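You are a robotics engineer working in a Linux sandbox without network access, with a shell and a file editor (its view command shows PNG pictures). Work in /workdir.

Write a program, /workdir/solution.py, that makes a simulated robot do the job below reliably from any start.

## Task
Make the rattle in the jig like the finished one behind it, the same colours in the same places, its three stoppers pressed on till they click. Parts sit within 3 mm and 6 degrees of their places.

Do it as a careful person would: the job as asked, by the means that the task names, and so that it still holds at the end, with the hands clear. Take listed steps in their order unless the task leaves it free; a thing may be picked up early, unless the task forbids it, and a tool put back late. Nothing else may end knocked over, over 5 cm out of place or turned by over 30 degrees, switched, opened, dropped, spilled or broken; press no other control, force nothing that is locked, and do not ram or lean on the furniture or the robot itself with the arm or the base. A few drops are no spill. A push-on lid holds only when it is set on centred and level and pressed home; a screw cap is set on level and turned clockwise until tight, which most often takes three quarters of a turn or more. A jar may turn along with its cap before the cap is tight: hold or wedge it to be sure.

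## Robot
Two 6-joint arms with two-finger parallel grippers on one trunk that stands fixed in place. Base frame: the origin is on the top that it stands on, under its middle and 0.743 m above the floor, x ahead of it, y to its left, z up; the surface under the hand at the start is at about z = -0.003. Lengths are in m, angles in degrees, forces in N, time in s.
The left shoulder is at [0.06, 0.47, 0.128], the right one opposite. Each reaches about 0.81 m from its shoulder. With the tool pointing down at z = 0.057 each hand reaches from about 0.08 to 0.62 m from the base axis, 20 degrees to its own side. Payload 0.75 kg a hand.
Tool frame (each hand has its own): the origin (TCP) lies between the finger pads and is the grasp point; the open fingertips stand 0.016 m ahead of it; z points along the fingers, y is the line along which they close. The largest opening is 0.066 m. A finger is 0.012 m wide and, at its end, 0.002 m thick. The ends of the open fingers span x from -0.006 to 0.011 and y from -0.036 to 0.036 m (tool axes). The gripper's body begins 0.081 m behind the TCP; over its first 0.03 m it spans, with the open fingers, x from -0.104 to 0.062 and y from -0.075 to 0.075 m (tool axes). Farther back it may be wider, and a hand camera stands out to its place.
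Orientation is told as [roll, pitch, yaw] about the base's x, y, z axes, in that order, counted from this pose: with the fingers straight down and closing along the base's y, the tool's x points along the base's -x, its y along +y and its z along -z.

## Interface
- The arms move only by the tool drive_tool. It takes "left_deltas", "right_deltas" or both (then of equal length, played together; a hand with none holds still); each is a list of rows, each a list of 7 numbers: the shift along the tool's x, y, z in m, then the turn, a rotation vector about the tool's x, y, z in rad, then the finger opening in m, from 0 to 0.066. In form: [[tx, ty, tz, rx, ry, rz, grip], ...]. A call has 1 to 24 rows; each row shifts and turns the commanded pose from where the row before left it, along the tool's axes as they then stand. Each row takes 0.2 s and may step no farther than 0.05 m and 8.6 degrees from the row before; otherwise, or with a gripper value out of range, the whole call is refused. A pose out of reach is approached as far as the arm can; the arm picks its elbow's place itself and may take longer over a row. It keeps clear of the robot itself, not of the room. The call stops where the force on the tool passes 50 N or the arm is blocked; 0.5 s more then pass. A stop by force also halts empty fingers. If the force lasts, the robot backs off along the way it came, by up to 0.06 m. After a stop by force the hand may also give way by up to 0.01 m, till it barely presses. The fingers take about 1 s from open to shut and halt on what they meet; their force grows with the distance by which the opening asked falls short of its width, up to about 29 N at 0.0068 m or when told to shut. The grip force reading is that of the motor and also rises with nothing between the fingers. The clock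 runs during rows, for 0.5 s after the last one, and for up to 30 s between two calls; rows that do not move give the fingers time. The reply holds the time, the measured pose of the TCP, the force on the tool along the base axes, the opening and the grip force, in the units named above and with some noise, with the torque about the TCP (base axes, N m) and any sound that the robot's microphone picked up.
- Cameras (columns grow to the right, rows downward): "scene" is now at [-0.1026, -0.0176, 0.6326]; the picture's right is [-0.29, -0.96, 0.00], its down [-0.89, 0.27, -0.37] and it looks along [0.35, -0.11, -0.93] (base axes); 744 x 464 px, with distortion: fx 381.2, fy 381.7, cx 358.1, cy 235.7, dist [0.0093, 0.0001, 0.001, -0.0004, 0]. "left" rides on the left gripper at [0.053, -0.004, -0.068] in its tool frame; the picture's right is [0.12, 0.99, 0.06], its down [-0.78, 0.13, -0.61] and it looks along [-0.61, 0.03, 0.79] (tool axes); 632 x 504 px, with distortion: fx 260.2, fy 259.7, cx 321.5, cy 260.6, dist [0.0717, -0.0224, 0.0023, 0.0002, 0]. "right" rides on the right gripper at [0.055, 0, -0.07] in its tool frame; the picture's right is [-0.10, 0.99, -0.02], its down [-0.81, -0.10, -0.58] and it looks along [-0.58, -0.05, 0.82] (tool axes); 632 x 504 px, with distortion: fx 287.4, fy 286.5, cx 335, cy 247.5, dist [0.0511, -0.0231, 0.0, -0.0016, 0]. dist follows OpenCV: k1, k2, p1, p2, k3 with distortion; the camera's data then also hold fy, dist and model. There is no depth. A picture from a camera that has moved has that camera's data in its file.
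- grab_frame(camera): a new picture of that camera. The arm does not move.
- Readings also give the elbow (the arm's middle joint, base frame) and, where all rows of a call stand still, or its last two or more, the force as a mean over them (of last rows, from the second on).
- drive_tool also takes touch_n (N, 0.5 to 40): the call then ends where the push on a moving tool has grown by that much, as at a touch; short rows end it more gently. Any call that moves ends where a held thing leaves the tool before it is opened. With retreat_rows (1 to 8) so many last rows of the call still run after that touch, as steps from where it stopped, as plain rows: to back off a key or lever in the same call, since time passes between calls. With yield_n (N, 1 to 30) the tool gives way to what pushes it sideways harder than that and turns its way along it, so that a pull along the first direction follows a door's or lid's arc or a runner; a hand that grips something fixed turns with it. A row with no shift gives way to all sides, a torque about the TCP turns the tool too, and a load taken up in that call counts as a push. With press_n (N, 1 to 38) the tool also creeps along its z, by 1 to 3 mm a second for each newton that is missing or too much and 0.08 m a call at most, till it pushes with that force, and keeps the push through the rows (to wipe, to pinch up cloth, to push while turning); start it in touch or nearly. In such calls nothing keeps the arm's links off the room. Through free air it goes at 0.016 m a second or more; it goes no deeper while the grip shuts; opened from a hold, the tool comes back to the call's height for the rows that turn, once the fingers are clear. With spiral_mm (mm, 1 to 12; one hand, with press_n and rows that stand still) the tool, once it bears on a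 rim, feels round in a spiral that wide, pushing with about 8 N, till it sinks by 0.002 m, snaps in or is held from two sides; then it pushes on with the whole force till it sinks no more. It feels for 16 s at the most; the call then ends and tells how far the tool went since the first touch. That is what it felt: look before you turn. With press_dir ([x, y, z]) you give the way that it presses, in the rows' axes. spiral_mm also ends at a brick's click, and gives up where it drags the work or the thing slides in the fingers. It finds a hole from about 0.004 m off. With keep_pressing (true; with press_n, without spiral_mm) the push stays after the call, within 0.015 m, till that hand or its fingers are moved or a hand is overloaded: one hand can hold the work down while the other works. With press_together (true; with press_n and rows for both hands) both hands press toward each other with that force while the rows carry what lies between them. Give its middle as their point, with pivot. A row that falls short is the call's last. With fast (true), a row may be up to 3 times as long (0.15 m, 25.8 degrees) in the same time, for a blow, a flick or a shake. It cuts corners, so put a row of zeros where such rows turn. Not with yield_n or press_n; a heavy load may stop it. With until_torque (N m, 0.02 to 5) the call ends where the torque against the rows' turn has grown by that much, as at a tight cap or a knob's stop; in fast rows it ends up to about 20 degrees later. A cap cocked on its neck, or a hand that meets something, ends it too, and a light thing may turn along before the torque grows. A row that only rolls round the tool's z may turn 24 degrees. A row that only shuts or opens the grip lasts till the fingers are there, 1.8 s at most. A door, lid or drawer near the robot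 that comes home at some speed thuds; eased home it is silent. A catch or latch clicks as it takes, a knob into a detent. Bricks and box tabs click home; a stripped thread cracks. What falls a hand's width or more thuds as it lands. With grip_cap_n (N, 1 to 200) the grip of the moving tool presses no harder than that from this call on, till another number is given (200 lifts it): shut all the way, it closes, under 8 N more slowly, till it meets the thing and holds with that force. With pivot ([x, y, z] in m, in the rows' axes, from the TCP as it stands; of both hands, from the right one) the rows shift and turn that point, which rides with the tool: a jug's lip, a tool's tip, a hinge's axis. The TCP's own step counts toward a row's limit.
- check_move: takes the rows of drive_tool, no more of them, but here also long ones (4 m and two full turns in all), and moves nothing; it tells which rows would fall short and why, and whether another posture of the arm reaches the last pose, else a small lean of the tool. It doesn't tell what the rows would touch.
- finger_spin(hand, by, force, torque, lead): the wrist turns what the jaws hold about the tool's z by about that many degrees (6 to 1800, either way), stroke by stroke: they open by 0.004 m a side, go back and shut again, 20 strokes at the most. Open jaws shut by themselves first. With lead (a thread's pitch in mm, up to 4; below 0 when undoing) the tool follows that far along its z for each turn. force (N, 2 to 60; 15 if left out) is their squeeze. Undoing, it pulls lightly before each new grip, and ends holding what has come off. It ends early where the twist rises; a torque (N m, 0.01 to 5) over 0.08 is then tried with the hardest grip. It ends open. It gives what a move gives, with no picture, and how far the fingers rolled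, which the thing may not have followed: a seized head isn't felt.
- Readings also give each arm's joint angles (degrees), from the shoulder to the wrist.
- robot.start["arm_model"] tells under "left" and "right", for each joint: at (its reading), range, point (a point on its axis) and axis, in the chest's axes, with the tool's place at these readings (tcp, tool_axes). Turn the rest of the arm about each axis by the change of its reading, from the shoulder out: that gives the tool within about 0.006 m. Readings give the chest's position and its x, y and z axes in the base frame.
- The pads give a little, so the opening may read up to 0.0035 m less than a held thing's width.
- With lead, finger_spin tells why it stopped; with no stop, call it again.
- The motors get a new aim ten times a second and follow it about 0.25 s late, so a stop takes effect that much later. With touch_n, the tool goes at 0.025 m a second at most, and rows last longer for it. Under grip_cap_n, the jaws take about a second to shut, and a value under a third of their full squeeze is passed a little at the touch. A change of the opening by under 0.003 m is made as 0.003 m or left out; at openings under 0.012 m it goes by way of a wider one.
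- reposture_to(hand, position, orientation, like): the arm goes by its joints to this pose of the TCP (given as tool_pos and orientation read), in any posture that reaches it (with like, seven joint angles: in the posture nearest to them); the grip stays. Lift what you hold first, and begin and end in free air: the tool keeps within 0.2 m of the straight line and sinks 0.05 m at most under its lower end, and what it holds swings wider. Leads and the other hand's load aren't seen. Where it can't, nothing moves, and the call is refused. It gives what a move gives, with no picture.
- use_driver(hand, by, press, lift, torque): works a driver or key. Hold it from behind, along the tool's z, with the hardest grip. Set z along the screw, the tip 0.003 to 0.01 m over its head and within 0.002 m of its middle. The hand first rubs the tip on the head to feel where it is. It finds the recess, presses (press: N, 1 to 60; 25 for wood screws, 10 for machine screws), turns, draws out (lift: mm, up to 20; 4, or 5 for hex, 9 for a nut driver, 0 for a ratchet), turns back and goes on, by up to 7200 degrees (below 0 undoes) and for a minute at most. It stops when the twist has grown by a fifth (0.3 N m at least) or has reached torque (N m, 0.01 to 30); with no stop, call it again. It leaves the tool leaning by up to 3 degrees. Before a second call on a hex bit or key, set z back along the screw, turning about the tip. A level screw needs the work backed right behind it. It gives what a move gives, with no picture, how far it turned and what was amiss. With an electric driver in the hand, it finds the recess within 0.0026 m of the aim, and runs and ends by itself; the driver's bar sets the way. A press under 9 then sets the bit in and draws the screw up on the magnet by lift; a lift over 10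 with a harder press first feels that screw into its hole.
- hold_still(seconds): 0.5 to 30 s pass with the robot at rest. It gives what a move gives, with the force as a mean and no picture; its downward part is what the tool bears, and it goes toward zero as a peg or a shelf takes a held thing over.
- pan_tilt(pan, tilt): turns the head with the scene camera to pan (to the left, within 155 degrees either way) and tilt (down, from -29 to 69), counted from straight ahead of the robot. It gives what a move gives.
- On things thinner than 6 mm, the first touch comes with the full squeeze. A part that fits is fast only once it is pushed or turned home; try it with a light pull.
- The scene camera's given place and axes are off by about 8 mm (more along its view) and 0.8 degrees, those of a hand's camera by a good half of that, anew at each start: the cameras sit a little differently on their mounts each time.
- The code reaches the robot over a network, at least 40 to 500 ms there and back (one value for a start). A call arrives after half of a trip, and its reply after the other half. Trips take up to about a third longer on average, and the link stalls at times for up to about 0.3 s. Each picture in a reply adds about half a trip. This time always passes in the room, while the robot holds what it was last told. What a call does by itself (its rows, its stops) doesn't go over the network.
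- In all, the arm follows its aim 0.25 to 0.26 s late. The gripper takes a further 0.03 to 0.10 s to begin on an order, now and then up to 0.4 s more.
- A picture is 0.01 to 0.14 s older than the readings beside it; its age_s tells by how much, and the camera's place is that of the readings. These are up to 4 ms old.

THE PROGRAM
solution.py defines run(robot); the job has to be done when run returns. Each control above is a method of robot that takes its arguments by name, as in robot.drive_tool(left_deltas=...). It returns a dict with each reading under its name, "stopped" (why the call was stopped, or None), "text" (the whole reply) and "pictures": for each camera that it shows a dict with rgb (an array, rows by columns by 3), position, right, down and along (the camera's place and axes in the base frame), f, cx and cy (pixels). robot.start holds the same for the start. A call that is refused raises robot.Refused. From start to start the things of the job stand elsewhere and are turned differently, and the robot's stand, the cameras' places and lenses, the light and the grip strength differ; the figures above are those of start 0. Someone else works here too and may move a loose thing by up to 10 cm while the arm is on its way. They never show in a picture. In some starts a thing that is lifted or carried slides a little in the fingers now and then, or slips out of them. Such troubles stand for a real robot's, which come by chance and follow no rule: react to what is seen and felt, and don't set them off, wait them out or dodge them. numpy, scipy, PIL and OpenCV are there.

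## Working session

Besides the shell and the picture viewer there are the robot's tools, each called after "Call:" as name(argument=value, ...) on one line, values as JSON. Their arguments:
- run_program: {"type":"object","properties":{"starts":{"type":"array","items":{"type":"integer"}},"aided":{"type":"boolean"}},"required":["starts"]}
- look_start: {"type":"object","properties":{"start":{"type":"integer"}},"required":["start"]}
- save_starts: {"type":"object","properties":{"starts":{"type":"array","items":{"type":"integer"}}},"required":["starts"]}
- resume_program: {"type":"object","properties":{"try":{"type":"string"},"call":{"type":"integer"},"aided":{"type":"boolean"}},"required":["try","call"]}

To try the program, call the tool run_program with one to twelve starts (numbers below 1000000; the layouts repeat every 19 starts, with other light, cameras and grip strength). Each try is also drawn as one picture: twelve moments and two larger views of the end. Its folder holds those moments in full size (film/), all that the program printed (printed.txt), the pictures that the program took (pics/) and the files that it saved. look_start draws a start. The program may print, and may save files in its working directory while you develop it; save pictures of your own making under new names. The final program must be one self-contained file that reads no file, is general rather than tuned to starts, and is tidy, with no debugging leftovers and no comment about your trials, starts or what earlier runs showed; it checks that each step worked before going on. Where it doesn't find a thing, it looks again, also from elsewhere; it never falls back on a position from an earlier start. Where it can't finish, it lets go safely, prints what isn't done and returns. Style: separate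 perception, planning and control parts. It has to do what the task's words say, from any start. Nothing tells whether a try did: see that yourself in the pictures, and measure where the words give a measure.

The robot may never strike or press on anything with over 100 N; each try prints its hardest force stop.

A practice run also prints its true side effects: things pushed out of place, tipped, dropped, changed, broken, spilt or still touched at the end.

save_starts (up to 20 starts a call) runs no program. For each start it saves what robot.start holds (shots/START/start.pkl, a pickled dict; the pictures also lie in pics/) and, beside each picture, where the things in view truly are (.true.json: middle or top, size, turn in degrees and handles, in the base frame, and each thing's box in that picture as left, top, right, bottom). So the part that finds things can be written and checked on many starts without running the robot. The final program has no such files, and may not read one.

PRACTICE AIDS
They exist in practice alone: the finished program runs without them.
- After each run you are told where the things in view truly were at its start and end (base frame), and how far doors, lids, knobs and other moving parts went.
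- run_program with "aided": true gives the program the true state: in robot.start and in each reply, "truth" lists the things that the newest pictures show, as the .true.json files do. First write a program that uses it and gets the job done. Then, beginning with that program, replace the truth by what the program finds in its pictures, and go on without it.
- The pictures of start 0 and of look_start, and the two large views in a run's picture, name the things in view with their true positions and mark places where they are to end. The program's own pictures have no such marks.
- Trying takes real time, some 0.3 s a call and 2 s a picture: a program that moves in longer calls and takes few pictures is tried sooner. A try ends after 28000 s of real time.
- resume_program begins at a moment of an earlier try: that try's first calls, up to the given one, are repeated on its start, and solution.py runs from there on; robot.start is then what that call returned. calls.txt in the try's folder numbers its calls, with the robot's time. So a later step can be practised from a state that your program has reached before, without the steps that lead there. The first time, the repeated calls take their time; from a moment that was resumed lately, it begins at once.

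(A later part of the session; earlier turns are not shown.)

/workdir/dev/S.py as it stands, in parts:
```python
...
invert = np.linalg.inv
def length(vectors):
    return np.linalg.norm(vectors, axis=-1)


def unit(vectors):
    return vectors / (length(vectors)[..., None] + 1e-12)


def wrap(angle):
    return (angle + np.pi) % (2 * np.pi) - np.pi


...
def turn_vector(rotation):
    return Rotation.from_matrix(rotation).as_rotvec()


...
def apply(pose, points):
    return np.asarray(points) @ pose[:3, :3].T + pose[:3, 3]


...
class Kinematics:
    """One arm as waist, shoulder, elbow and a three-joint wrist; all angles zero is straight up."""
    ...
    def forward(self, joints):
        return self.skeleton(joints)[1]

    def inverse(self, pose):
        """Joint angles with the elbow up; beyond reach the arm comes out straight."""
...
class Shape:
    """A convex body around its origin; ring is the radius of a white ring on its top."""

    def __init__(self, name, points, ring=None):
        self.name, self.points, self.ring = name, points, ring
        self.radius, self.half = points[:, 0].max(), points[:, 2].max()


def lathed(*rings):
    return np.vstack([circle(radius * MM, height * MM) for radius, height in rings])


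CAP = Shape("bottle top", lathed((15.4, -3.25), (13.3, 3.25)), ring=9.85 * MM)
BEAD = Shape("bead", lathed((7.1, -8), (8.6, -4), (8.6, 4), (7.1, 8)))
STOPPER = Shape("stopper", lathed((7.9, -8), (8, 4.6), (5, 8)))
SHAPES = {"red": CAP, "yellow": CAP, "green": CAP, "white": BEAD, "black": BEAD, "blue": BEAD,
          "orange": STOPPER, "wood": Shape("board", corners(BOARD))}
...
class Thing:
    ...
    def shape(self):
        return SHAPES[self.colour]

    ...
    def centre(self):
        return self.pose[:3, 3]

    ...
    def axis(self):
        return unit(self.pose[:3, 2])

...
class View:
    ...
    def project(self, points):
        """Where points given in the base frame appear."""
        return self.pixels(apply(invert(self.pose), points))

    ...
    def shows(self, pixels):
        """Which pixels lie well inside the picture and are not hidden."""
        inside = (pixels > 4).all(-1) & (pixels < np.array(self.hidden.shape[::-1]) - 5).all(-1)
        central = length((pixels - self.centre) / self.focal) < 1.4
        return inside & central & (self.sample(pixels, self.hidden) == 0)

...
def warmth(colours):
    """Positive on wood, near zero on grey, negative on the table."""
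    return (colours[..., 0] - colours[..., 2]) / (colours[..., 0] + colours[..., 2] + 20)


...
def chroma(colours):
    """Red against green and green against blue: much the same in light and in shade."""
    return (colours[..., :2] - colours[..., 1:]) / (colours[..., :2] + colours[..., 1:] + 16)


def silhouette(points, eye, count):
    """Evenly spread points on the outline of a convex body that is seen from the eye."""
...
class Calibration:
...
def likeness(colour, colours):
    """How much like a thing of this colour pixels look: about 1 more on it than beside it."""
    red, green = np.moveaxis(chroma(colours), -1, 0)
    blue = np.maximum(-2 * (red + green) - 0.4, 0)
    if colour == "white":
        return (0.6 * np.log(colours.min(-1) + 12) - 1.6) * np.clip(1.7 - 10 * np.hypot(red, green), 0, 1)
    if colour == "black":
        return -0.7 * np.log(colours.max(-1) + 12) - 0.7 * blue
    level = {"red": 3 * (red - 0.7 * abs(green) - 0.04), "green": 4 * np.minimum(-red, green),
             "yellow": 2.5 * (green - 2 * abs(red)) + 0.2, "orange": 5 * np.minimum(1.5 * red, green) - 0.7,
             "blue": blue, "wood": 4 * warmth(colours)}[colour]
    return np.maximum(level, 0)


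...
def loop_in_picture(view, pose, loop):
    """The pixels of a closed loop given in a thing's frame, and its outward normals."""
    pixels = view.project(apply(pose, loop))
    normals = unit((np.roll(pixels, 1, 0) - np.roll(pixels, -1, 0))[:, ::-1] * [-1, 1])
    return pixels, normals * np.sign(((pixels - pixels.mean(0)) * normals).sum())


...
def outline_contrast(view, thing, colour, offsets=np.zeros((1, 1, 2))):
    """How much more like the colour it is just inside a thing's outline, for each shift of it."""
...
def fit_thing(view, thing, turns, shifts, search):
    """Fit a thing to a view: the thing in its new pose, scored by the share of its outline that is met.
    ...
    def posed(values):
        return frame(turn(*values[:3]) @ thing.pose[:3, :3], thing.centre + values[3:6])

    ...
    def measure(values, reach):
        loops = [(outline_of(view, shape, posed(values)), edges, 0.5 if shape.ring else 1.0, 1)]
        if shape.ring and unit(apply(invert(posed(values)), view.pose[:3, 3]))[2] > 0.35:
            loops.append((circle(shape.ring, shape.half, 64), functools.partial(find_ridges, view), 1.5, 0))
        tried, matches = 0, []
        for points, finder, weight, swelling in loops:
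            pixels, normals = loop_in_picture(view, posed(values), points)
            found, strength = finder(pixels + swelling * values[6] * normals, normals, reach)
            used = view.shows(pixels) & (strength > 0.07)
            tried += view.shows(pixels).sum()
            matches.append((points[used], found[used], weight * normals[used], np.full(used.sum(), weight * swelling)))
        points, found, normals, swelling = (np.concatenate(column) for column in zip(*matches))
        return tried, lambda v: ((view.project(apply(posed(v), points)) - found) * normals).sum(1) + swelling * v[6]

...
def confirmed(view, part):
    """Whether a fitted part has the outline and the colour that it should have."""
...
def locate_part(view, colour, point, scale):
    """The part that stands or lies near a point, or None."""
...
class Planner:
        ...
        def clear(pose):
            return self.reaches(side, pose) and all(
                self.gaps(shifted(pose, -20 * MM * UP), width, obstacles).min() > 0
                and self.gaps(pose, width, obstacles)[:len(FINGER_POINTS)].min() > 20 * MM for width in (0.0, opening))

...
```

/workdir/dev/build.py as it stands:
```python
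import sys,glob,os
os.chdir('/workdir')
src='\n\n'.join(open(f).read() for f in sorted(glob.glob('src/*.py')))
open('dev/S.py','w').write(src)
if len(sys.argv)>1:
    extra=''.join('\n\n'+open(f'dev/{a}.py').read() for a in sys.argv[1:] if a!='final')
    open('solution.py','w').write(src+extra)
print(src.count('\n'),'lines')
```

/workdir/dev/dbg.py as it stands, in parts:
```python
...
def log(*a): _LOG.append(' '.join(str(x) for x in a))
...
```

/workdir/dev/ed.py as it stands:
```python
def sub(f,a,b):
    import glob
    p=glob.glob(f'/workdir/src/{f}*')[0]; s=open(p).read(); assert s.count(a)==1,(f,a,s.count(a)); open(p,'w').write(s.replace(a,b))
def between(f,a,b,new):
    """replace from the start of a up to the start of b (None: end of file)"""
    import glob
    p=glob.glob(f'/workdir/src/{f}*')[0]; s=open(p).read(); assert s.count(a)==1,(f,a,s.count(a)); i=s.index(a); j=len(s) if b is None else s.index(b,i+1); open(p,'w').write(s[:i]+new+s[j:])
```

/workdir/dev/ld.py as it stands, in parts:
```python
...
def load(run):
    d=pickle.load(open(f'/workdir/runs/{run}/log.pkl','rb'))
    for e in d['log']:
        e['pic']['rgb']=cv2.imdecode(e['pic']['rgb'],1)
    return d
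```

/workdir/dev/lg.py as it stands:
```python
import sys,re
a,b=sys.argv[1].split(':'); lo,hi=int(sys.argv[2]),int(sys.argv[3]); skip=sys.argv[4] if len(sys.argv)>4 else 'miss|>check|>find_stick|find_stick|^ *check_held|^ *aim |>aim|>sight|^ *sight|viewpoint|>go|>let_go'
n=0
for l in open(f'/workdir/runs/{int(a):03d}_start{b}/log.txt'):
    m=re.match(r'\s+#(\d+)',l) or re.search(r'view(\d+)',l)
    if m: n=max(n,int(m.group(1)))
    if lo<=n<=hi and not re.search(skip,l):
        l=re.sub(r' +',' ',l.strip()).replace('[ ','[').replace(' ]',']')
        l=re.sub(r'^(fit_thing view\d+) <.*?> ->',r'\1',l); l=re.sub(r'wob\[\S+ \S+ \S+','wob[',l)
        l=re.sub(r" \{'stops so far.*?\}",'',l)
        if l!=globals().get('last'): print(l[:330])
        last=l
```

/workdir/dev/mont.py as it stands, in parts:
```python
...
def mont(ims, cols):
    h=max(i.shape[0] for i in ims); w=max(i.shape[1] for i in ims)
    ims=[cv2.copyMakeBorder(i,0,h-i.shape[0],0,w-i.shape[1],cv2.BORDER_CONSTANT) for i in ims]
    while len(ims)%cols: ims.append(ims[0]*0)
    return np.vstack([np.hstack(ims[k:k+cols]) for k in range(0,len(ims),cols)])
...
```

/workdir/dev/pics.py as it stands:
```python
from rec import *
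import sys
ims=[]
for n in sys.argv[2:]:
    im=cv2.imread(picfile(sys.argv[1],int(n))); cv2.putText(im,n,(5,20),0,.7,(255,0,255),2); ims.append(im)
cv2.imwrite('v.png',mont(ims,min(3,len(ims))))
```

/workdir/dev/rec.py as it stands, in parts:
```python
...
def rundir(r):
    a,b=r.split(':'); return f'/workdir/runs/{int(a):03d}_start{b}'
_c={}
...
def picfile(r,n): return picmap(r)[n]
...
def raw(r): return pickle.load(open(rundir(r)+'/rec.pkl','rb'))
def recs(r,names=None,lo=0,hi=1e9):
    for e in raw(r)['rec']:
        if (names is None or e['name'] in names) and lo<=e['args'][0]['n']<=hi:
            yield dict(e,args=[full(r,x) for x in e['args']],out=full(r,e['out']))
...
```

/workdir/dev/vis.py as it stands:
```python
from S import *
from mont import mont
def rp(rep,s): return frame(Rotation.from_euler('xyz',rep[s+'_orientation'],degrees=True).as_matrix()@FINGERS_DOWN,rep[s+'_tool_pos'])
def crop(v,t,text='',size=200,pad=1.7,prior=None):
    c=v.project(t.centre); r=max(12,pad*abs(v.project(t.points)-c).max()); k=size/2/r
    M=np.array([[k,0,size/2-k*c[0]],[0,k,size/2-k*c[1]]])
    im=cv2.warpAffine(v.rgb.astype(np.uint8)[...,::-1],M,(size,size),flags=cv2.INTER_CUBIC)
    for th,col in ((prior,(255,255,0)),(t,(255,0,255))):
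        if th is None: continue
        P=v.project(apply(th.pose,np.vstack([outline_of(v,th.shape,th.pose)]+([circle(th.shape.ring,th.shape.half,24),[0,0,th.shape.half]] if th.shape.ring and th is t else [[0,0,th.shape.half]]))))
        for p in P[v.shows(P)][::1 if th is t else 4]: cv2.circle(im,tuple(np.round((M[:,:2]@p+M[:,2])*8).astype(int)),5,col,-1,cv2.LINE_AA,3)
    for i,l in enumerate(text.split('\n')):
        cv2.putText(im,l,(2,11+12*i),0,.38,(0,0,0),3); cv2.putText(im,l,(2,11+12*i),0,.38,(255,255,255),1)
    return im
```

View /workdir/dev/v.png

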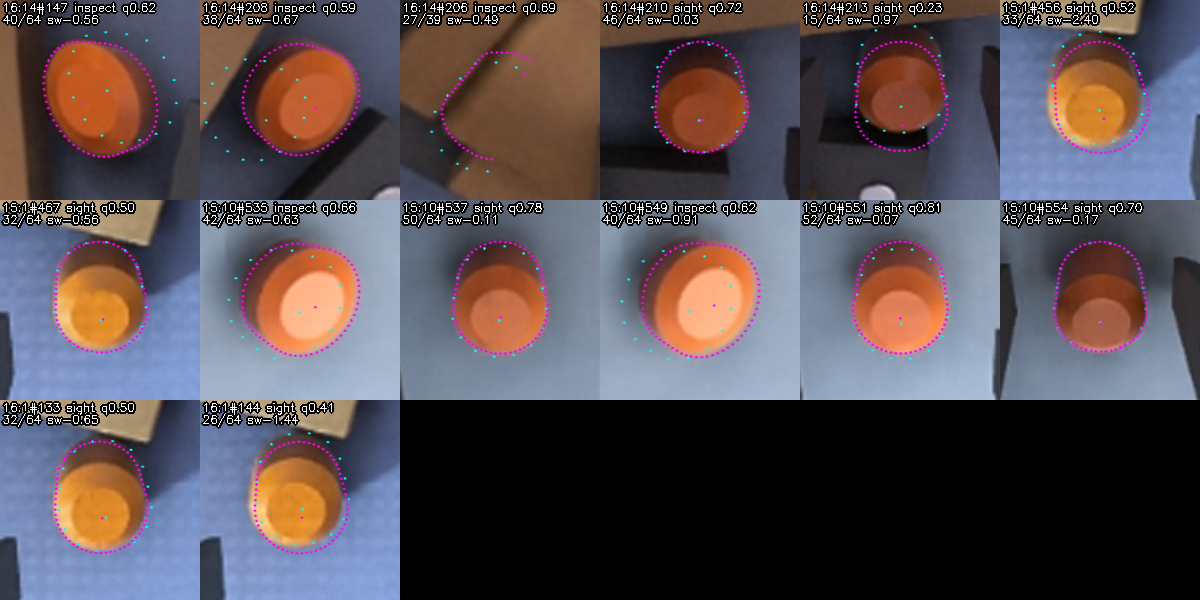

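```bash
cd /workdir && cat > dev/pr2.py <<'E'
import sys,re
for r in sys.argv[1:]:
  a,b=r.split(':'); out=[]
  for l in open(f'/workdir/runs/{int(a):03d}_start{b}/log.txt'):
    if '>press_home' in l: out.append('\n'+r)
    m=re.search(r'TRUTH (\d+) (?:\[.*?\] \[.*?\] tilt(\d+))?.*tip \[(.*?)\] \[(.*?)\] F (\S+) (\S+)',l)
    if m: out.append(f"{m.group(1)} t{m.group(2)} {','.join(m.group(3).split())} F{float(m.group(5)):.0f}{' SNAP' if m.group(6)=='True' else ''} |")
  print(' '.join(out))
E
python3 dev/pr2.py 17:14 17:1; cd dev; cat > t15.py <<'E'
from rec import *
np.set_printoptions(precision=2,suppress=True,linewidth=200)
for r in ('17:14','17:1'):
    st=raw(r)['start']; K=pickle.load(open(rundir(r)+'/k.pkl','rb')); A=[];B=[];P=[]
    for side,cmd,pose,F,T,pr in K:
        kin=Kinematics(st['arm_model'][side],st['chest position']); q=kin.inverse(pose)
        J=np.array([np.r_[(kin.forward(q+d)-pose)[:3,3],turn_vector(kin.forward(q+d)[:3,:3]@pose[:3,:3].T)]/1e-6 for d in 1e-6*np.eye(6)])
        A.append(wrap(kin.inverse(cmd)-q)); B.append(-J@np.r_[F,T]); P.append(pr and F[2]>12)
    A=np.array(A);B=np.array(B);P=np.array(P)
    for sel in (~P,P): print(r,[ (round(np.polyfit(A[sel,j],B[sel,j],1)[0]),round(float(np.corrcoef(A[sel,j],B[sel,j])[0,1]),2)) for j in range(6)])
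E
python3 t15.py
```

```text
17:14 53 t0 287.2,-49.9,70.9 F9 | 54 t0 287.2,-49.9,70.7 F17 | 55 t1 287.1,-49.9,70.7 F20 | 56 t1 287.2,-50.,70.7 F19 | 57 t1 287.2,-50.,70.7 F21 | 58 t1 286.9,-50.3,69.6 F24 SNAP | 
17:14 90 t0 290.9,-115.5,70.8 F16 | 91 t1 290.8,-115.6,70.8 F18 | 92 t1 290.9,-115.7,70.8 F16 | 93 t1 290.8,-115.7,70.8 F21 | 94 t1 290.6,-116.,69.9 F18 SNAP | 95 t1 290.7,-115.9,69.8 F9 SNAP | 
17:14 155 t0 295.3,-182.5,71.1 F12 | 156 t0 295.5,-182.3,71. F14 | 157 t1 295.5,-182.5,71.1 F18 | 158 t1 295.5,-182.4,71. F22 | 159 t1 295.4,-182.5,70.9 F23 | 160 t1 295.3,-182.8,70.2 F28 SNAP |

17:1 63 t0 202.9,-81.7,65.5 F12 | 64 t0 202.9,-81.7,65.4 F16 | 65 t1 202.9,-81.7,65.4 F18 | 66 t0 202.8,-81.7,65.4 F21 | 67 t0 202.8,-81.7,65.3 F22 | 68 t0 202.7,-81.6,65.3 F27 | 69 t0 202.8,-81.9,64.2 F27 SNAP | 
17:1 116 t0 200.5,-143.2,65.3 F12 | 117 t1 200.5,-143.4,65.2 F18 | 118 t1 200.6,-143.4,65.2 F20 | 119 t1 200.6,-143.5,65.1 F24 | 120 t1 200.6,-143.5,65.1 F21 | 121 t1 200.6,-143.6,65.1 F24 | 122 t1 200.3,-144.3,64.3 F27 SNAP | 
17:1 182 t1 198.3,-207.9,65.6 F10 | 183 t1 198.7,-208.,65.4 F19 | 184 t1 198.7,-208.,65.3 F20 | 185 t1 198.7,-208.,65.2 F24 | 186 t1 198.6,-208.1,65.1 F21 | 187 t1 198.7,-208.3,64.1 F29 SNAP | 188 t0 198.7,-208.3,64.3 F10 SNAP |
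17:14 [(4, 0.08), (72, 0.6), (233, 0.61), (5, 0.26), (21, 0.07), (0, 0.03)]
17:14 [(22, 0.24), (149, 0.82), (159, 0.54), (-5, -0.23), (14, 0.12), (4, 0.32)]
17:1 [(2, 0.04), (71, 0.62), (247, 0.74), (2, 0.15), (28, 0.14), (0, -0.02)]
17:1 [(88, 0.35), (169, 0.84), (173, 0.71), (13, 0.31), (53, 0.23), (-4, -0.41)]
```

```bash
cd /workdir && python3 - <<'E'
import sys; sys.path.insert(0,'dev')
from ed import *
sub('20','''    """A convex body around its origin; ring is the radius of a white ring on its top."""

    def __init__(self, name, points, ring=None):
        self.name, self.points, self.ring = name, points, ring''','''    """A convex body around its origin; it may have a white ring on its top, or a head lighter than its flank."""

    def __init__(self, name, points, ring=None, head=None):
        self.name, self.points, self.ring, self.head = name, points, ring, head''')
sub('20','''(5, 8)))''','''(5, 8)), head=lathed((8, 4.6), (5, 8)))''')
sub('34','''        tried, matches = 0, []
        for points, finder, weight, swelling in loops:
            pixels, normals = loop_in_picture(view, posed(values), points)
''','''        if shape.head is not None and unit(apply(invert(posed(values)), view.pose[:3, 3]))[2] > 0.35:
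            loops.append((silhouette(shape.head, apply(invert(posed(values)), view.pose[:3, 3]), 64), edges, 1.0, 1))
        tried, matches = 0, []
        for points, finder, weight, swelling in loops:
            pixels, normals = loop_in_picture(view, posed(values), points)
            if shape.head is not None and len(loops) == 2 and points is loops[0][0]:
                keep = length(pixels[:, None] - view.project(apply(posed(values), loops[1][0]))).min(1) > 8
                if not keep.any(): continue
                points, pixels, normals = points[keep], pixels[keep], normals[keep]
''')
E
python3 dev/build.py; cd dev; cat > t16.py <<'E'
from rec import *
import S,collections
res=collections.defaultdict(list); ims=[]
for r in ('15:14','15:1','15:10','15:6','16:14','16:1'):
  for e in recs(r,('fit_thing',)):
    v=e['args'][0]; t=e['out']
    if t.colour!='orange' or t.score==0: continue
    n=fit_thing(*e['args']); res[e['ctx'][-1]].append((t.score,n.score,length(n.centre-t.centre)*1e3,confirmed(v,n)))
    ims.append((n.score,crop(v,n,f"{r}#{v.n} {e['ctx'][-1][:6]}\nq{t.score:.2f}>{n.score:.2f} {confirmed(v,n)}",prior=e['args'][1])))
for k,a in res.items():
    a=np.array(a); print(k,len(a),'mean',a.mean(0).round(2),'p10',np.percentile(a,10,axis=0).round(2))
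ims.sort(key=lambda x:x[0]); cv2.imwrite('v.png',mont([i for _,i in ims[:21]],7))
E
python3 t16.py
```

```text
1627 lines
read_pattern 24 mean [0.99 0.99 0.   1.  ] p10 [0.97 0.97 0.   1.  ]
inspect 65 mean [0.73 0.71 0.48 0.77] p10 [0.47 0.39 0.   0.  ]
sight 54 mean [0.71 0.85 0.59 0.8 ] p10 [0.4  0.66 0.06 0.  ]
check_held 49 mean [0.83 0.66 2.21 0.8 ] p10 [0.7  0.43 0.38 0.  ]
seated 11 mean [0.9  0.62 0.69 0.82] p10 [0.78 0.48 0.32 0.  ]
```

View /workdir/dev/v.png

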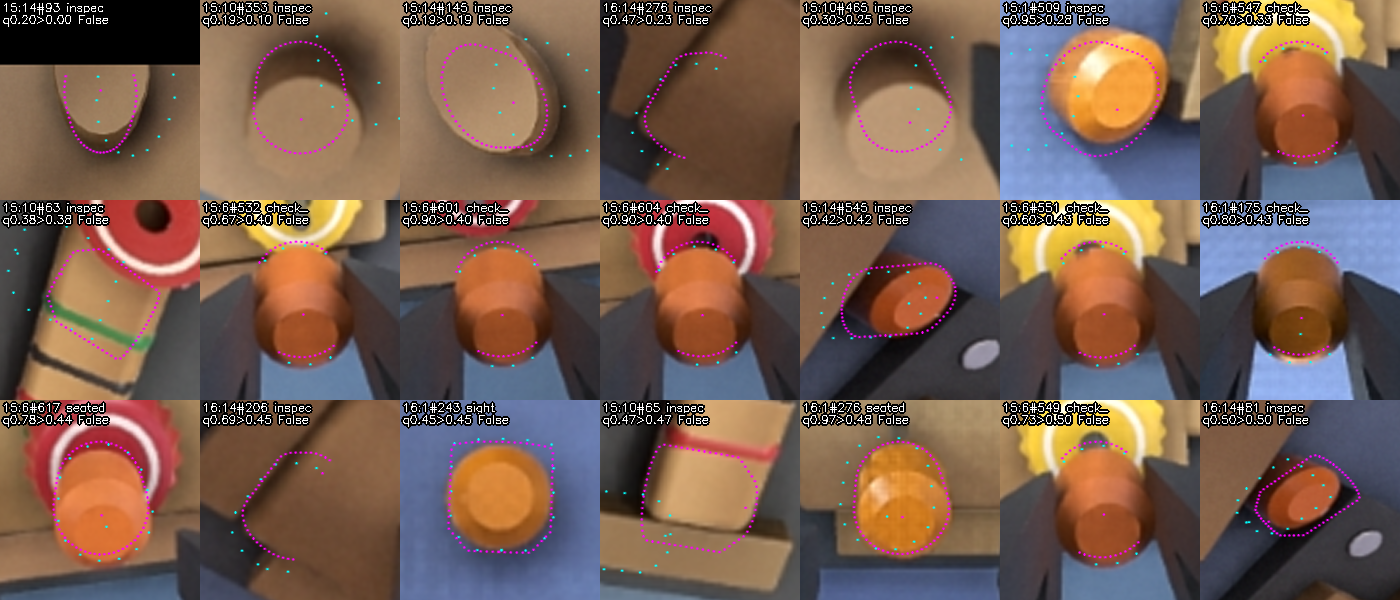

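```bash
cd /workdir && python3 - <<'E'
import sys; sys.path.insert(0,'dev')
from ed import *
sub('20','''    """A convex body around its origin; it may have a white ring on its top, or a head lighter than its flank."""

    def __init__(self, name, points, ring=None, head=None):
        self.name, self.points, self.ring, self.head = name, points, ring, head''','''    """A convex body around its origin; ring is the radius of a white ring on its top."""

    def __init__(self, name, points, ring=None):
        self.name, self.points, self.ring = name, points, ring''')
sub('20','''(5, 8)), head=lathed((8, 4.6), (5, 8)))''','''(5, 8)))''')
between('34','        if shape.head is not None and unit','            found, strength','''        tried, matches = 0, []
        for points, finder, weight, swelling in loops:
            pixels, normals = loop_in_picture(view, posed(values), points)
''')
E
python3 dev/build.py; cd dev; cat > t17.py <<'E'
from rec import *
ims=[[],[],[]]
for r,n in (('16:14',147),('16:14',213),('15:1',467),('15:10',535),('15:10',554),('15:14',545),('15:1',509)):
  for e in recs(r,('fit_thing',),n,n):
    v=e['args'][0]; t=e['out']
    if t.colour!='orange' or t.centre[2]>0.012: continue
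    c=v.project(t.centre); p=cv2.getRectSubPix(v.rgb.astype(np.uint8),(70,70),tuple(map(float,c))).astype(np.float32)
    up=lambda a:cv2.resize(np.clip(a,0,255).astype(np.uint8),(200,200),interpolation=cv2.INTER_NEAREST)
    g=lambda a:np.repeat(a[...,None],3,-1)
    ims[0].append(up(p[...,::-1])); ims[1].append(up(g(warmth(p)*200+100))); ims[2].append(up(g(likeness('orange',p)*150))); break
cv2.imwrite('v.png',np.vstack([np.hstack(i) for i in ims]))
E
python3 t17.py
```

```text
1621 lines
```

View /workdir/dev/v.png

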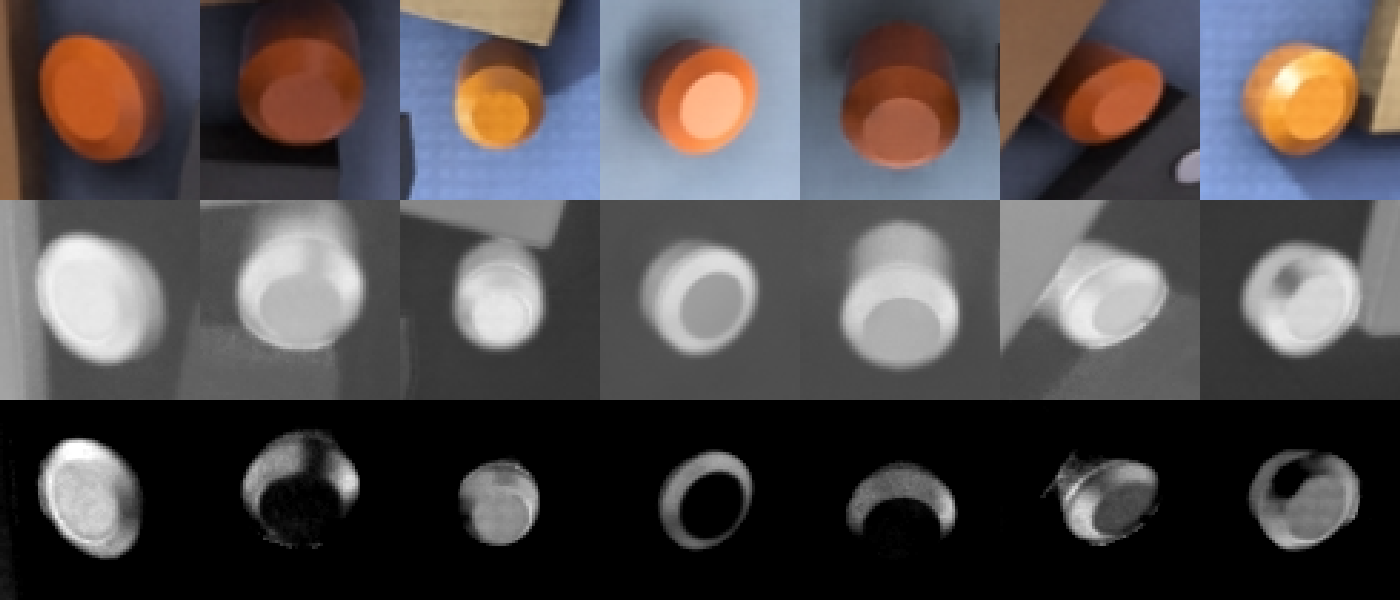

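```bash
cd /workdir/dev; python3 -c "
import pickle;d=pickle.load(open('layouts.pkl','rb'));print(type(d),str(d[1])[:300])"; cat > t16.py <<'E'
from rec import *
import S,collections,sys
L=pickle.load(open('layouts.pkl','rb'))
old=S.likeness
V={'old':None,
 'v1':lambda r,g:3*(np.minimum(1.5*r,g)+0.25),
 'v2':lambda r,g:3.5*(np.minimum(r,g+0.1)+0.15),
 'v3':lambda r,g:2.0*(np.minimum(np.minimum(r+g,3*r+0.05),3*g+0.15)+0.3),
 'v4':lambda r,g:1.7*np.minimum(r+g+0.3,np.minimum(3*np.maximum(r,0),3*np.maximum(g,0))+0.45),
}
for name in sys.argv[1:]:
  f=V[name]
  S.likeness=old if f is None else (lambda c,x,f=f: old(c,x) if c!='orange' else np.maximum(f(*np.moveaxis(chroma(x),-1,0)),0))
  res=collections.defaultdict(list); ims=[]; fp=0; tp=[]
  import rec; rec._c.clear()
  for r in ('15:14','15:1','15:10','15:6','16:14','16:1'):
    tr=np.array([t['centre'] for t in L[int(r.split(':')[1])%19] if t['name']=='stopper']+[[.47,.183,.007]])
    for e in recs(r,('fit_thing','locate_part')):
      v=e['args'][0]; t=e['out']
      if e['name']=='locate_part':
        if e['args'][1]!='orange': continue
        n=locate_part(*e['args']); true=length((tr-e['args'][2])[:,:2]).min()<0.02
        if true: tp.append((n is not None, n is not None and n.axis[2]>.9))
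        else: fp+=n is not None
        continue
      if t.colour!='orange' or t.score==0: continue
      if e['ctx'][-1]=='inspect' and length((tr-t.centre)[:,:2]).min()>0.02 or t.axis[2]<.8: continue
      n=fit_thing(*e['args']); res[e['ctx'][-1]].append((n.score,length(n.centre-t.centre)*1e3,confirmed(v,n)))
      ims.append((n.score*confirmed(v,n),crop(v,n,f"{r}#{v.n} {e['ctx'][-1][:6]}\nq{t.score:.2f}>{n.score:.2f} {confirmed(v,n)}",prior=e['args'][1])))
  print(name,'fp',fp,'tp',len(tp),np.sum(tp,0),*[f'{k}:{np.mean(a,0).round(2)} p10 {np.percentile(np.array(a)[:,0],10):.2f}' for k,a in res.items()])
ims.sort(key=lambda x:x[0]); cv2.imwrite('v.png',mont([i for _,i in ims[:14]],7))
E
(python3 t16.py old v1 v2 & python3 t16.py v3 v4; wait)
```

```text
<class 'dict'> [{'name': 'red bottle top', 'centre': [0.156, 0.203, 0.019], 'size': [0.031, 0.029, 0.006], 'yaw': 99.0, 'tilt': 0, 'foot_top_z': [0.016, 0.022], 'box': [224, 322, 239, 336]}, {'name': 'white bead', 'centre': [0.22, -0.282, 0.003], 'size': [0.016, 0.016, 0.015], 'yaw': -26.0, 'tilt': 90, 'foot_top_z
v3 fp 16 tp 77 [66 65] read_pattern:[1.   0.14 1.  ] p10 0.98 inspect:[0.94 0.28 1.  ] p10 0.89 sight:[0.92 0.57 1.  ] p10 0.86 check_held:[0.89 0.37 1.  ] p10 0.80 seated:[0.92 0.44 1.  ] p10 0.86
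v4 fp 14 tp 77 [65 65] read_pattern:[1.   0.14 1.  ] p10 0.98 inspect:[0.95 0.28 1.  ] p10 0.91 sight:[0.93 0.56 1.  ] p10 0.88 check_held:[0.87 0.54 0.92] p10 0.77 seated:[0.87 0.34 0.91] p10 0.67
old fp 19 tp 77 [55 51] read_pattern:[0.99 0.   1.  ] p10 0.97 inspect:[0.85 0.   1.  ] p10 0.63 sight:[0.72 0.   0.64] p10 0.39 check_held:[0.83 0.   0.98] p10 0.70 seated:[0.9 0.  1. ] p10 0.78
v1 fp 15 tp 77 [67 65] read_pattern:[0.99 0.11 1.  ] p10 0.98 inspect:[0.88 0.09 1.  ] p10 0.66 sight:[0.91 0.56 1.  ] p10 0.83 check_held:[0.87 0.23 0.98] p10 0.76 seated:[0.9  0.25 1.  ] p10 0.81
v2 fp 18 tp 77 [67 67] read_pattern:[1.   0.14 1.  ] p10 0.98 inspect:[0.95 0.28 1.  ] p10 0.90 sight:[0.92 0.56 1.  ] p10 0.86 check_held:[0.89 0.37 1.  ] p10 0.83 seated:[0.93 0.44 1.  ] p10 0.86
```

```bash
cd /workdir && python3 - <<'E'
import sys; sys.path.insert(0,'dev')
from ed import *
sub('34','"orange": 5 * np.minimum(1.5 * red, green) - 0.7','"orange": 3.5 * np.minimum(red, green + 0.1) + 0.5')
E
python3 dev/build.py; cd dev; cat > t18.py <<'E'
# locate_part over recorded calls: true / false positives
from rec import *
import S,collections,sys
L=pickle.load(open('layouts.pkl','rb')); T=collections.defaultdict(list); ims=[]; miss=[]
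for r in sys.argv[1].split(','):
    lay=L[int(r.split(':')[1])%19]; stick=np.array([t['centre'] for t in lay if 'stick' in t['name']][0])
    for e in recs(r,('locate_part',)):
        v,c,p=e['args'][:3]; tr=np.array([t['centre'] for t in lay if t['name'].startswith(c if c!='orange' else 'stopper')])
        n=locate_part(*e['args']); true=length((tr-p)[:,:2]).min()<0.02
        if n is None: continue
        k=outline_contrast(v,n,c)[0]; shown=v.shows(v.project(n.points)).mean()
        if true: T[c].append((n.score,k,shown))
        if not true and not (SHAPES[c] is CAP and n.score>.8) or n.score<.7: ims.append(crop(v,n,f"{r}#{v.n} {c}\nq{n.score:.2f} c{k:.2f} s{shown:.1f}",130))
for c,a in T.items(): print(c,len(a),'p5',np.percentile(a,5,axis=0).round(2),'p25',np.percentile(a,25,axis=0).round(2))
print(len(ims)); cv2.imwrite('v.png',mont(ims[::len(ims)//66+1],11))
E
python3 t18.py 15:14,15:1,15:10,15:6; cd ..; python3 dev/lg.py 15:14 330 357 | grep -v '^#' | cut -c1-200 | tail -22;  python3 dev/lg.py 15:6 43 50 | cut -c1-200 | tail -9
```

```text
1621 lines
red 26 p5 [0.9  0.45 0.56] p25 [0.96 0.48 1.  ]
yellow 26 p5 [0.93 0.26 0.33] p25 [0.97 0.45 0.82]
green 33 p5 [0.79 0.3  0.38] p25 [0.94 0.39 0.68]
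white 4 p5 [0.96 0.5  1.  ] p25 [0.98 0.5  1.  ]
black 8 p5 [0.84 0.33 1.  ] p25 [1.   0.42 1.  ]
blue 10 p5 [0.71 0.36 0.64] p25 [0.84 0.43 1.  ]
orange 32 p5 [0.79 0.34 0.43] p25 [0.92 0.45 1.  ]
111
learn_from_jig view346 -> [291.2 -74.2 -2.8]y-86t[0. -0.] 208/264 wob[ -0.7 0. 0. -0.4 1.1 -0.] tab-2.8 s1.029 0.1s
fit_thing view346 <wood [316.3 248.7 -2.8] ax[0. -0. 57.3] q0.99> 148/150 sw-0.99 0.0s
fit_thing view346 <wood [251.3 -378.8 -2.8] ax[-0. 0. 57.3] q0.95> 143/150 sw-0.33 0.0s
find_boards view346 -> True 0.7s
>find red
>inspect [348.1 184.3 7.2] red
go -> [389.3 193.8 79.8]y-45t[6.2 -5.] 0.0s
go -> [333.8 125.7 71.8]y-60t[0. 0.] 0.0s
fit_thing view348 <wood [313.1 250.4 -2.8] ax[0. 0. 57.3] q0.98> 61/62 sw0.07 0.0s
locate_part view348 red [348.1 180.3 11.2] -> <red [346.7 185.4 20.7] ax[0.5 -0.1 57.3] q0.99> 127/128 sw0.34 0.0s
fit_thing view350 <red [346.3 187.2 21.1] ax[0.7 -0. 57.3] q1.00> 128/128 sw0.45 0.0s
locate_part view348 green [278.1 178.3 11.2] -> <green [279.8 184.9 20.7] ax[-0.4 -0.5 57.3] q0.71> 22/28 sw-0.00 0.1s
fit_thing view350 <green [279.7 186.6 22.4] ax[-1.4 0.2 57.3] q0.89> 59/66 sw0.20 0.0s
inspect -> <red [346.3 187.2 21.1] ax[0.7 -0. 57.3] q3.00> 2.1s
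find -> <red [346.3 187.2 21.1] ax[0.7 -0. 57.3] q3.00> 2.1s
>pick <red [346.3 187.2 21.1] ax[0.7 -0. 57.3] q3.00>
>approach <red [346.3 187.2 21.1] ax[0.7 -0. 57.3] q3.00>
go -> [347.8 185. 51.1]y-56t[0. 0.] 0.0s
approach -> <grasp [347.8 185. 29.1]y-56t[0. 0.] w46 c1.2> 0.9s
fit_thing view352 <red [346.7 186.4 21.7] ax[0.6 -0.4 57.3] q1.00> 128/128 sw0.28 0.0s
fit_thing view355 <red [346.8 186.5 22.] ax[0.4 -0.5 57.3] q0.99> 127/128 sw0.17 0.0s
>recover red
fit_thing view43 <red [378.8 112.2 23.2] ax[1.4 0.5 57.3] q1.00> 128/128 sw0.34 0.0s
#44 t91 l n1 [376.3 115.2 43.5] [2.0, 1.6, -48.1] F [2.9, -1.2, 5.4] w44.1>44.0/0.1
#45 t92 l n4 [375.3 112.5 29.6] [2.2, 1.5, -48.1] F [2.8, -1.1, 5.5] w44.1>44.0/0.1
#46 t93 l n1 [375.1 115. 27.2] [2.7, 1.8, -48.3] F [1.4, -1.2, 4.2] w44.1>44.0/0.0
#47 t94 l n1 [376. 116. 27.] [2.4, 1.9, -48.3] F [3.7, -5.2, -6.5] w44.1>44.0/0.1
#48 t95 l n1 [376.2 114.2 27.8] [2.1, 1.4, -48.2] F [8.7, -10.1, -4.4] w44.1>44.0/0.0
fit_thing view49 <red [379.3 112.7 23.3] ax[1.2 0.6 57.3] q0.95> 121/128 sw0.13 0.0s
#50 t98 l n3 [377.5 113.5 29.2] [2.1, 0.9, -48.2] F [2.5, -4.2, -0.5] w23.1>23.8/5.8 {'grip_cap_n': 12}
>recover red
```

View /workdir/dev/v.png

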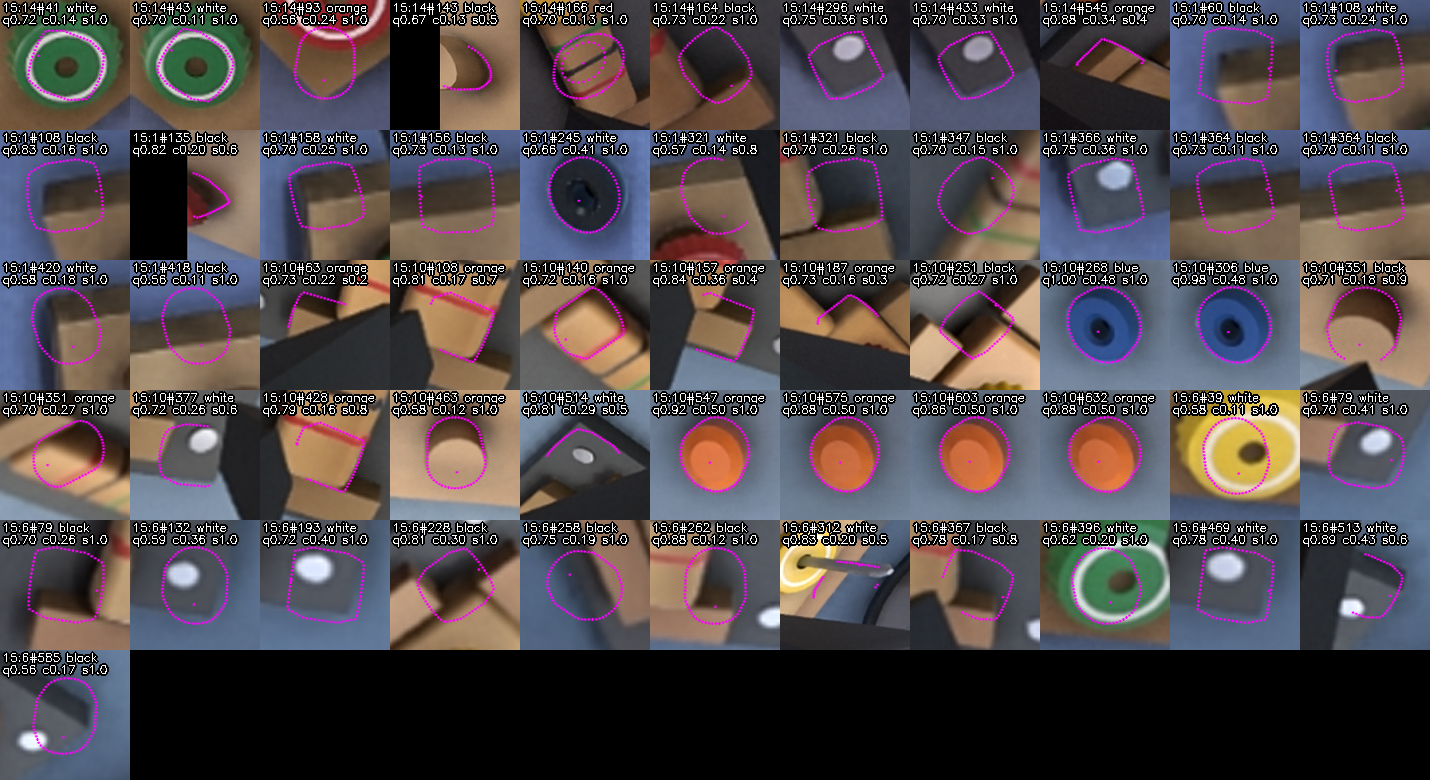

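```bash
cd /workdir; grep -n '"orange": 3.5' src/34_parts.py | cut -c1-60; python3 dev/lg.py 15:14 335 343 'XX' | grep -E '^#|fit_thing|miss' | cut -c1-150;  python3 dev/lg.py 15:14 353 357 'XX' | grep -E '^#|fit_thing|miss'| cut -c1-150; for s in 14 1 10 6; do echo $s $(grep "grip_cap_n': 12" runs/015_start$s/log.txt | sed -E 's/.*(#[0-9]+) t[0-9]+ (.).* w[0-9.]+>([0-9.]+\/[0-9]+).*/\1\2:\3/'); done
```

```text
15:             "yellow": 2.5 * (green - 2 * abs(red)) + 0.2
#335 t550 l n1 [346.4 185.6 30.5] [-0.2, 0.9, -53.6] F [2.8, -1.7, 4.0] w45.7>45.8/0.0
miss [1.2 -0.3 0.5] dq*10 [-0.5 0.5 -2. 3.5 0.3 -3.2] lag [-1. 3.3 1. 1. 0.9 -1.]
#336 t551 l n1 [344.1 186.7 29.4] [-0.4, 1.2, -53.6] F [0.0, 0.3, 3.1] w45.7>45.8/0.1
miss [-1.1 0.9 -1.1] dq*10 [-0.4 -0.9 3.9 0.5 -2.8 -0.7] lag [-1. 3.3 1. -1. 1. 1.]
#337 t552 l n1 [343.9 186.5 28.6] [-0.3, 1.4, -53.5] F [-1.6, 1.5, 3.7] w45.7>45.8/0.0
miss [-1.2 0.6 -0.8] dq*10 [-1. 1.8 -1.1 1. 4.8 -2.5] lag [-1. 3.3 1. 1. -1. -1.]
#338 t553 l n1 [344.2 186.1 28.2] [-0.3, 1.2, -53.6] F [-3.2, 2.9, 4.4] w45.7>45.8/0.0
miss [-0.9 0.3 -0.4] dq*10 [0. 0.1 0.7 -1.7 1. 2.] lag [-1. 3.3 1. 1. -1. -1.]
#339 t554 l n1 [346.3 186.1 28.6] [-0.5, 0.9, -53.7] F [-5.1, 3.5, -6.2] w45.7>45.8/0.1
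miss [1.1 0.2 -1.4] dq*10 [1.3 2.1 -0.1 0. -2.6 1.5] lag [1. -1.4 -1. -1. 1. 1.]
fit_thing view340 <red [346.1 184.3 22.] ax[0.4 -0.4 57.3] q0.98> 126/128 sw0.15 0.0s
#341 t557 l n3 [346.8 185.6 29.1] [-0.5, 0.8, -53.6] F [-3.8, 3.3, -5.0] w24.7>24.1/1.3 {'grip_cap_n': 12}
!! pick Mishap('the fingers missed the part')
#342 t558 l n3 [346.8 185.6 29.1] [-0.5, 0.8, -53.6] F [-0.3, -0.6, -4.6] w42.8>42.9/0.1 {'grip_cap_n': 200}
#343 t560 l n4 [346.5 185.8 57.8] [-0.5, 0.9, -53.7] F [-1.2, 0.5, -8.2] w42.8>42.9/0.0
miss [-0.2 0.2 -1.3] dq*10 [-0.2 1.1 1. 0.4 -1.1 0.3] lag [1. -3.3 -1. -0.9 1. 0.9]
#353 t580 l n1 [345.5 187.6 45.3] [-0.7, 1.1, -53.6] F [1.7, -2.5, 6.5] w45.7>46.1/0.0
miss [0.1 -0.1 0.1] dq*10 [0.7 1. -1.8 -1.7 2.4 0.5] lag [1. 3.3 1. -1. -1. -1.]
#354 t581 l n4 [345.1 187.6 29.9] [-0.4, 1.1, -53.6] F [3.9, -0.7, 5.6] w45.7>46.1/0.0
miss [-0.3 -0.1 -0.3] dq*10 [-1.1 0.7 -0.4 1.6 0.8 -2.8] lag [-1. 3.3 1. 1. -1. -1.]
fit_thing view355 <red [346.8 186.5 22.] ax[0.4 -0.5 57.3] q0.99> 127/128 sw0.17 0.0s
#356 t584 l n3 [345. 187.4 29.2] [-0.1, 1.1, -53.6] F [3.0, -1.4, 6.3] w24.7>24.4/0.7 {'grip_cap_n': 12}
!! pick Mishap('the fingers missed the part')
#357 t585 l n3 [344.5 186.7 29.1] [-0.3, 1.1, -53.6] F [1.1, -2.1, 5.2] w42.8>42.3/0.0 {'grip_cap_n': 200}
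14 #49l:30.4/10 #50l:30.4/10 #73r:30.4/11 #74r:30.4/10 #100l:31.3/9 #101l:31.3/9 #120r:31.3/10 #121r:31.3/10 #153l:31.9/9 #154l:31.9/9 #172r:31.9/10 #173r:31.9/10 #282l:31.0/9 #283l:31.0/10 #303r:29.3/11 #304r:29.0/10 #341l:24.1/1 #356l:24.4/0 #377l:30.4/10 #378l:30.4/10 #396r:30.4/10 #397r:30.4/10 #420l:31.6/10 #421l:31.6/9 #439r:31.6/9 #440r:31.6/9
1 #47l:26.2/9 #48l:26.2/9 #70r:29.7/9 #71r:29.7/9 #95l:29.5/10 #96l:29.5/9 #119r:29.3/9 #120r:29.3/9 #144l:28.8/9 #145l:28.8/9 #167r:28.5/10 #168r:28.5/10 #309l:29.3/9 #310l:29.3/9 #329r:28.8/10 #330r:28.8/9 #353l:30.0/9 #354l:30.0/9 #374r:30.0/9 #375r:30.0/9 #407l:30.0/10 #408l:30.0/9 #429r:30.0/9 #430r:30.0/10
10 #52r:29.6/9 #53r:29.6/9 #72l:28.9/9 #73l:28.9/10 #97r:29.6/9 #98r:29.6/9 #119l:29.2/9 #120l:29.2/9 #146r:28.6/9 #147r:28.6/9 #169l:28.6/9 #170l:28.6/9 #364r:29.6/10 #365r:29.6/9 #386l:29.6/9 #387l:29.6/9 #416r:29.2/9 #417r:29.2/9 #438l:29.2/9 #439l:29.2/9 #471r:28.9/9 #472r:28.9/9 #496l:28.9/9 #497l:28.9/10
6 #50l:23.8/5 #66l:30.1/10 #67l:30.1/9 #88r:29.9/9 #89r:29.9/9 #121l:30.4/10 #122l:30.4/10 #149r:30.4/10 #150r:30.4/9 #182l:29.2/10 #183l:29.2/10 #201r:29.2/9 #202r:29.2/9 #354l:29.6/9 #355l:29.6/9 #378r:29.2/10 #379r:29.2/9 #404l:29.8/9 #405l:29.8/9 #423r:29.8/9 #424r:29.8/10 #458l:29.2/9 #459l:29.2/9 #491r:29.2/9 #492r:29.2/10
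```

```bash
cd /workdir/dev && python3 pics.py 15:14 340 348 355 && python3 -c "
import cv2; a=cv2.imread('v.png'); cv2.imwrite('v.png',cv2.resize(a,None,fx=.8,fy=.8,interpolation=cv2.INTER_AREA))"
```

```text
(no output)
```

View /workdir/dev/v.png

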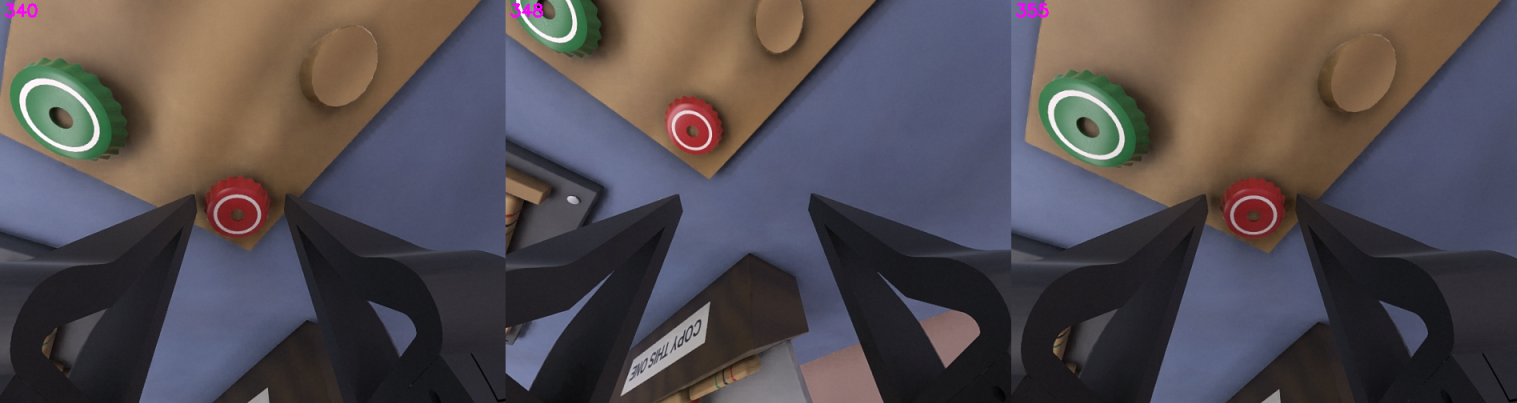

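```bash
cd /workdir && cat > solution.py <<'E'
import numpy as np
def run(robot):
    def note(r,tag):
        p=robot.grab_frame(camera='left')
        t=[(t['centre'],t['tilt'],t['size']) for t in p['truth'] if t['name'].startswith('red') and abs(t['centre'][1]-0.114)<0.03]
        print(tag,r['left_opening'],r['left_finger_force'],t)
    z=[0]*6
    note(robot.drive_tool(left_deltas=[z+[0.0231]]*3,grip_cap_n=12),'close')
    note(robot.drive_tool(left_deltas=[z+[0.0231]]*3,grip_cap_n=12),'wait')
    note(robot.drive_tool(left_deltas=[[0,0,-0.008,0,0,0,0.0231]]*5,grip_cap_n=12),'lift')
E
```

```text
(no output)
```

Call:
resume_program(try="015_start6", call=49, aided=true)

```text
start 6: the program ran to its end; ended at 101 s after 6 calls; force stops 0; side effects: rattle tops is still touched; rattle is still touched; picture: runs/018_start6/film.png
truly, at the start (base frame, m): red bottle top middle [0.372, 0.114, 0.022], turned -145.0 degrees; white bead middle [0.131, -0.196, 0.006], turned 153.0 degrees; yellow bottle top middle [0.423, 0.076, 0.022], turned 45.0 degrees; green bottle top middle [0.499, 0.172, 0.022], turned -141.0 degrees; black bead middle [-0.061, -0.111, 0.006], turned 134.0 degrees; red bottle top middle [0.448, 0.21, 0.022], turned 68.0 degrees; yellow bottle top middle [0.463, 0.124, 0.022], turned -115.0 degrees; blue bead middle [0.16, -0.115, 0.006], turned -174.0 degrees; green bottle top middle [0.411, 0.163, 0.022], turned 49.0 degrees; stopper middle [0.028, -0.206, 0.017], turned 61.0 degrees; stopper middle [-0.004, -0.25, 0.017], turned -67.0 degrees; stopper middle [-0.043, -0.315, 0.017], turned -123.0 degrees; finished rattle middle [0.354, -0.146, 0.106], turned -131.0 degrees; bottle top board middle [0.437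, 0.143, 0.011], turned -128.0 degrees; rattle stick middle [0.18, 0.005, 0.034], turned -131.0 degrees; bead board middle [-0.018, -0.264, 0.007], turned -109.0 degrees
truly, at the end (base frame, m): red bottle top middle [0.369, 0.115, 0.062], turned -147.0 degrees; white bead middle [0.131, -0.196, 0.006], turned 153.0 degrees; yellow bottle top middle [0.42, 0.077, 0.046], turned 46.0 degrees; green bottle top middle [0.492, 0.174, 0.029], turned -139.0 degrees; black bead middle [-0.061, -0.111, 0.006], turned 134.0 degrees; red bottle top middle [0.441, 0.211, 0.036], turned 70.0 degrees; blue bead middle [0.16, -0.115, 0.006], turned -174.0 degrees; green bottle top middle [0.405, 0.164, 0.045], turned 50.0 degrees; stopper middle [0.028, -0.206, 0.017], turned 61.0 degrees; stopper middle [-0.004, -0.25, 0.017], turned -67.0 degrees; stopper middle [-0.043, -0.315, 0.017], turned -123.0 degrees; bottle top board middle [0.428, 0.143, 0.03], turned -126.0 degrees; rattle stick middle [0.18, 0.005, 0.034], turned -131.0 degrees; finished rattle middle [0.354, -0.146, 0.106], turned -131.0 degrees; bead board middle [-0.018, -0.264, 0.007], turned -109.0 degrees
close 0.0238 6.1 [([0.372, 0.114, 0.029], 36, [0.031, 0.03, 0.006])]
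wait 0.0238 5.2 [([0.372, 0.114, 0.029], 36, [0.031, 0.03, 0.006])]
lift 0.0245 8.0 [([0.369, 0.115, 0.061], 34, [0.031, 0.03, 0.006])]
```

```bash
cd /workdir && ls runs/018_start6/pics | grep png | tail -4; python3 - <<'E'
import cv2,glob,numpy as np,sys
sys.path.insert(0,'dev')
import os; os.chdir('dev')
from rec import picfile
fs=[picfile('15:6',49)]+sorted(glob.glob('/workdir/runs/018_start6/pics/*left.png'))[-3::2]+[picfile('15:1',50)]
cv2.imwrite('v.png',np.hstack([cv2.resize(cv2.imread(f)[180:350,220:390],None,fx=2,fy=2,interpolation=cv2.INTER_CUBIC) for f in fs]))
E
```

```text
063_left.png
065_left.png
067_left.png
070_left.png
```

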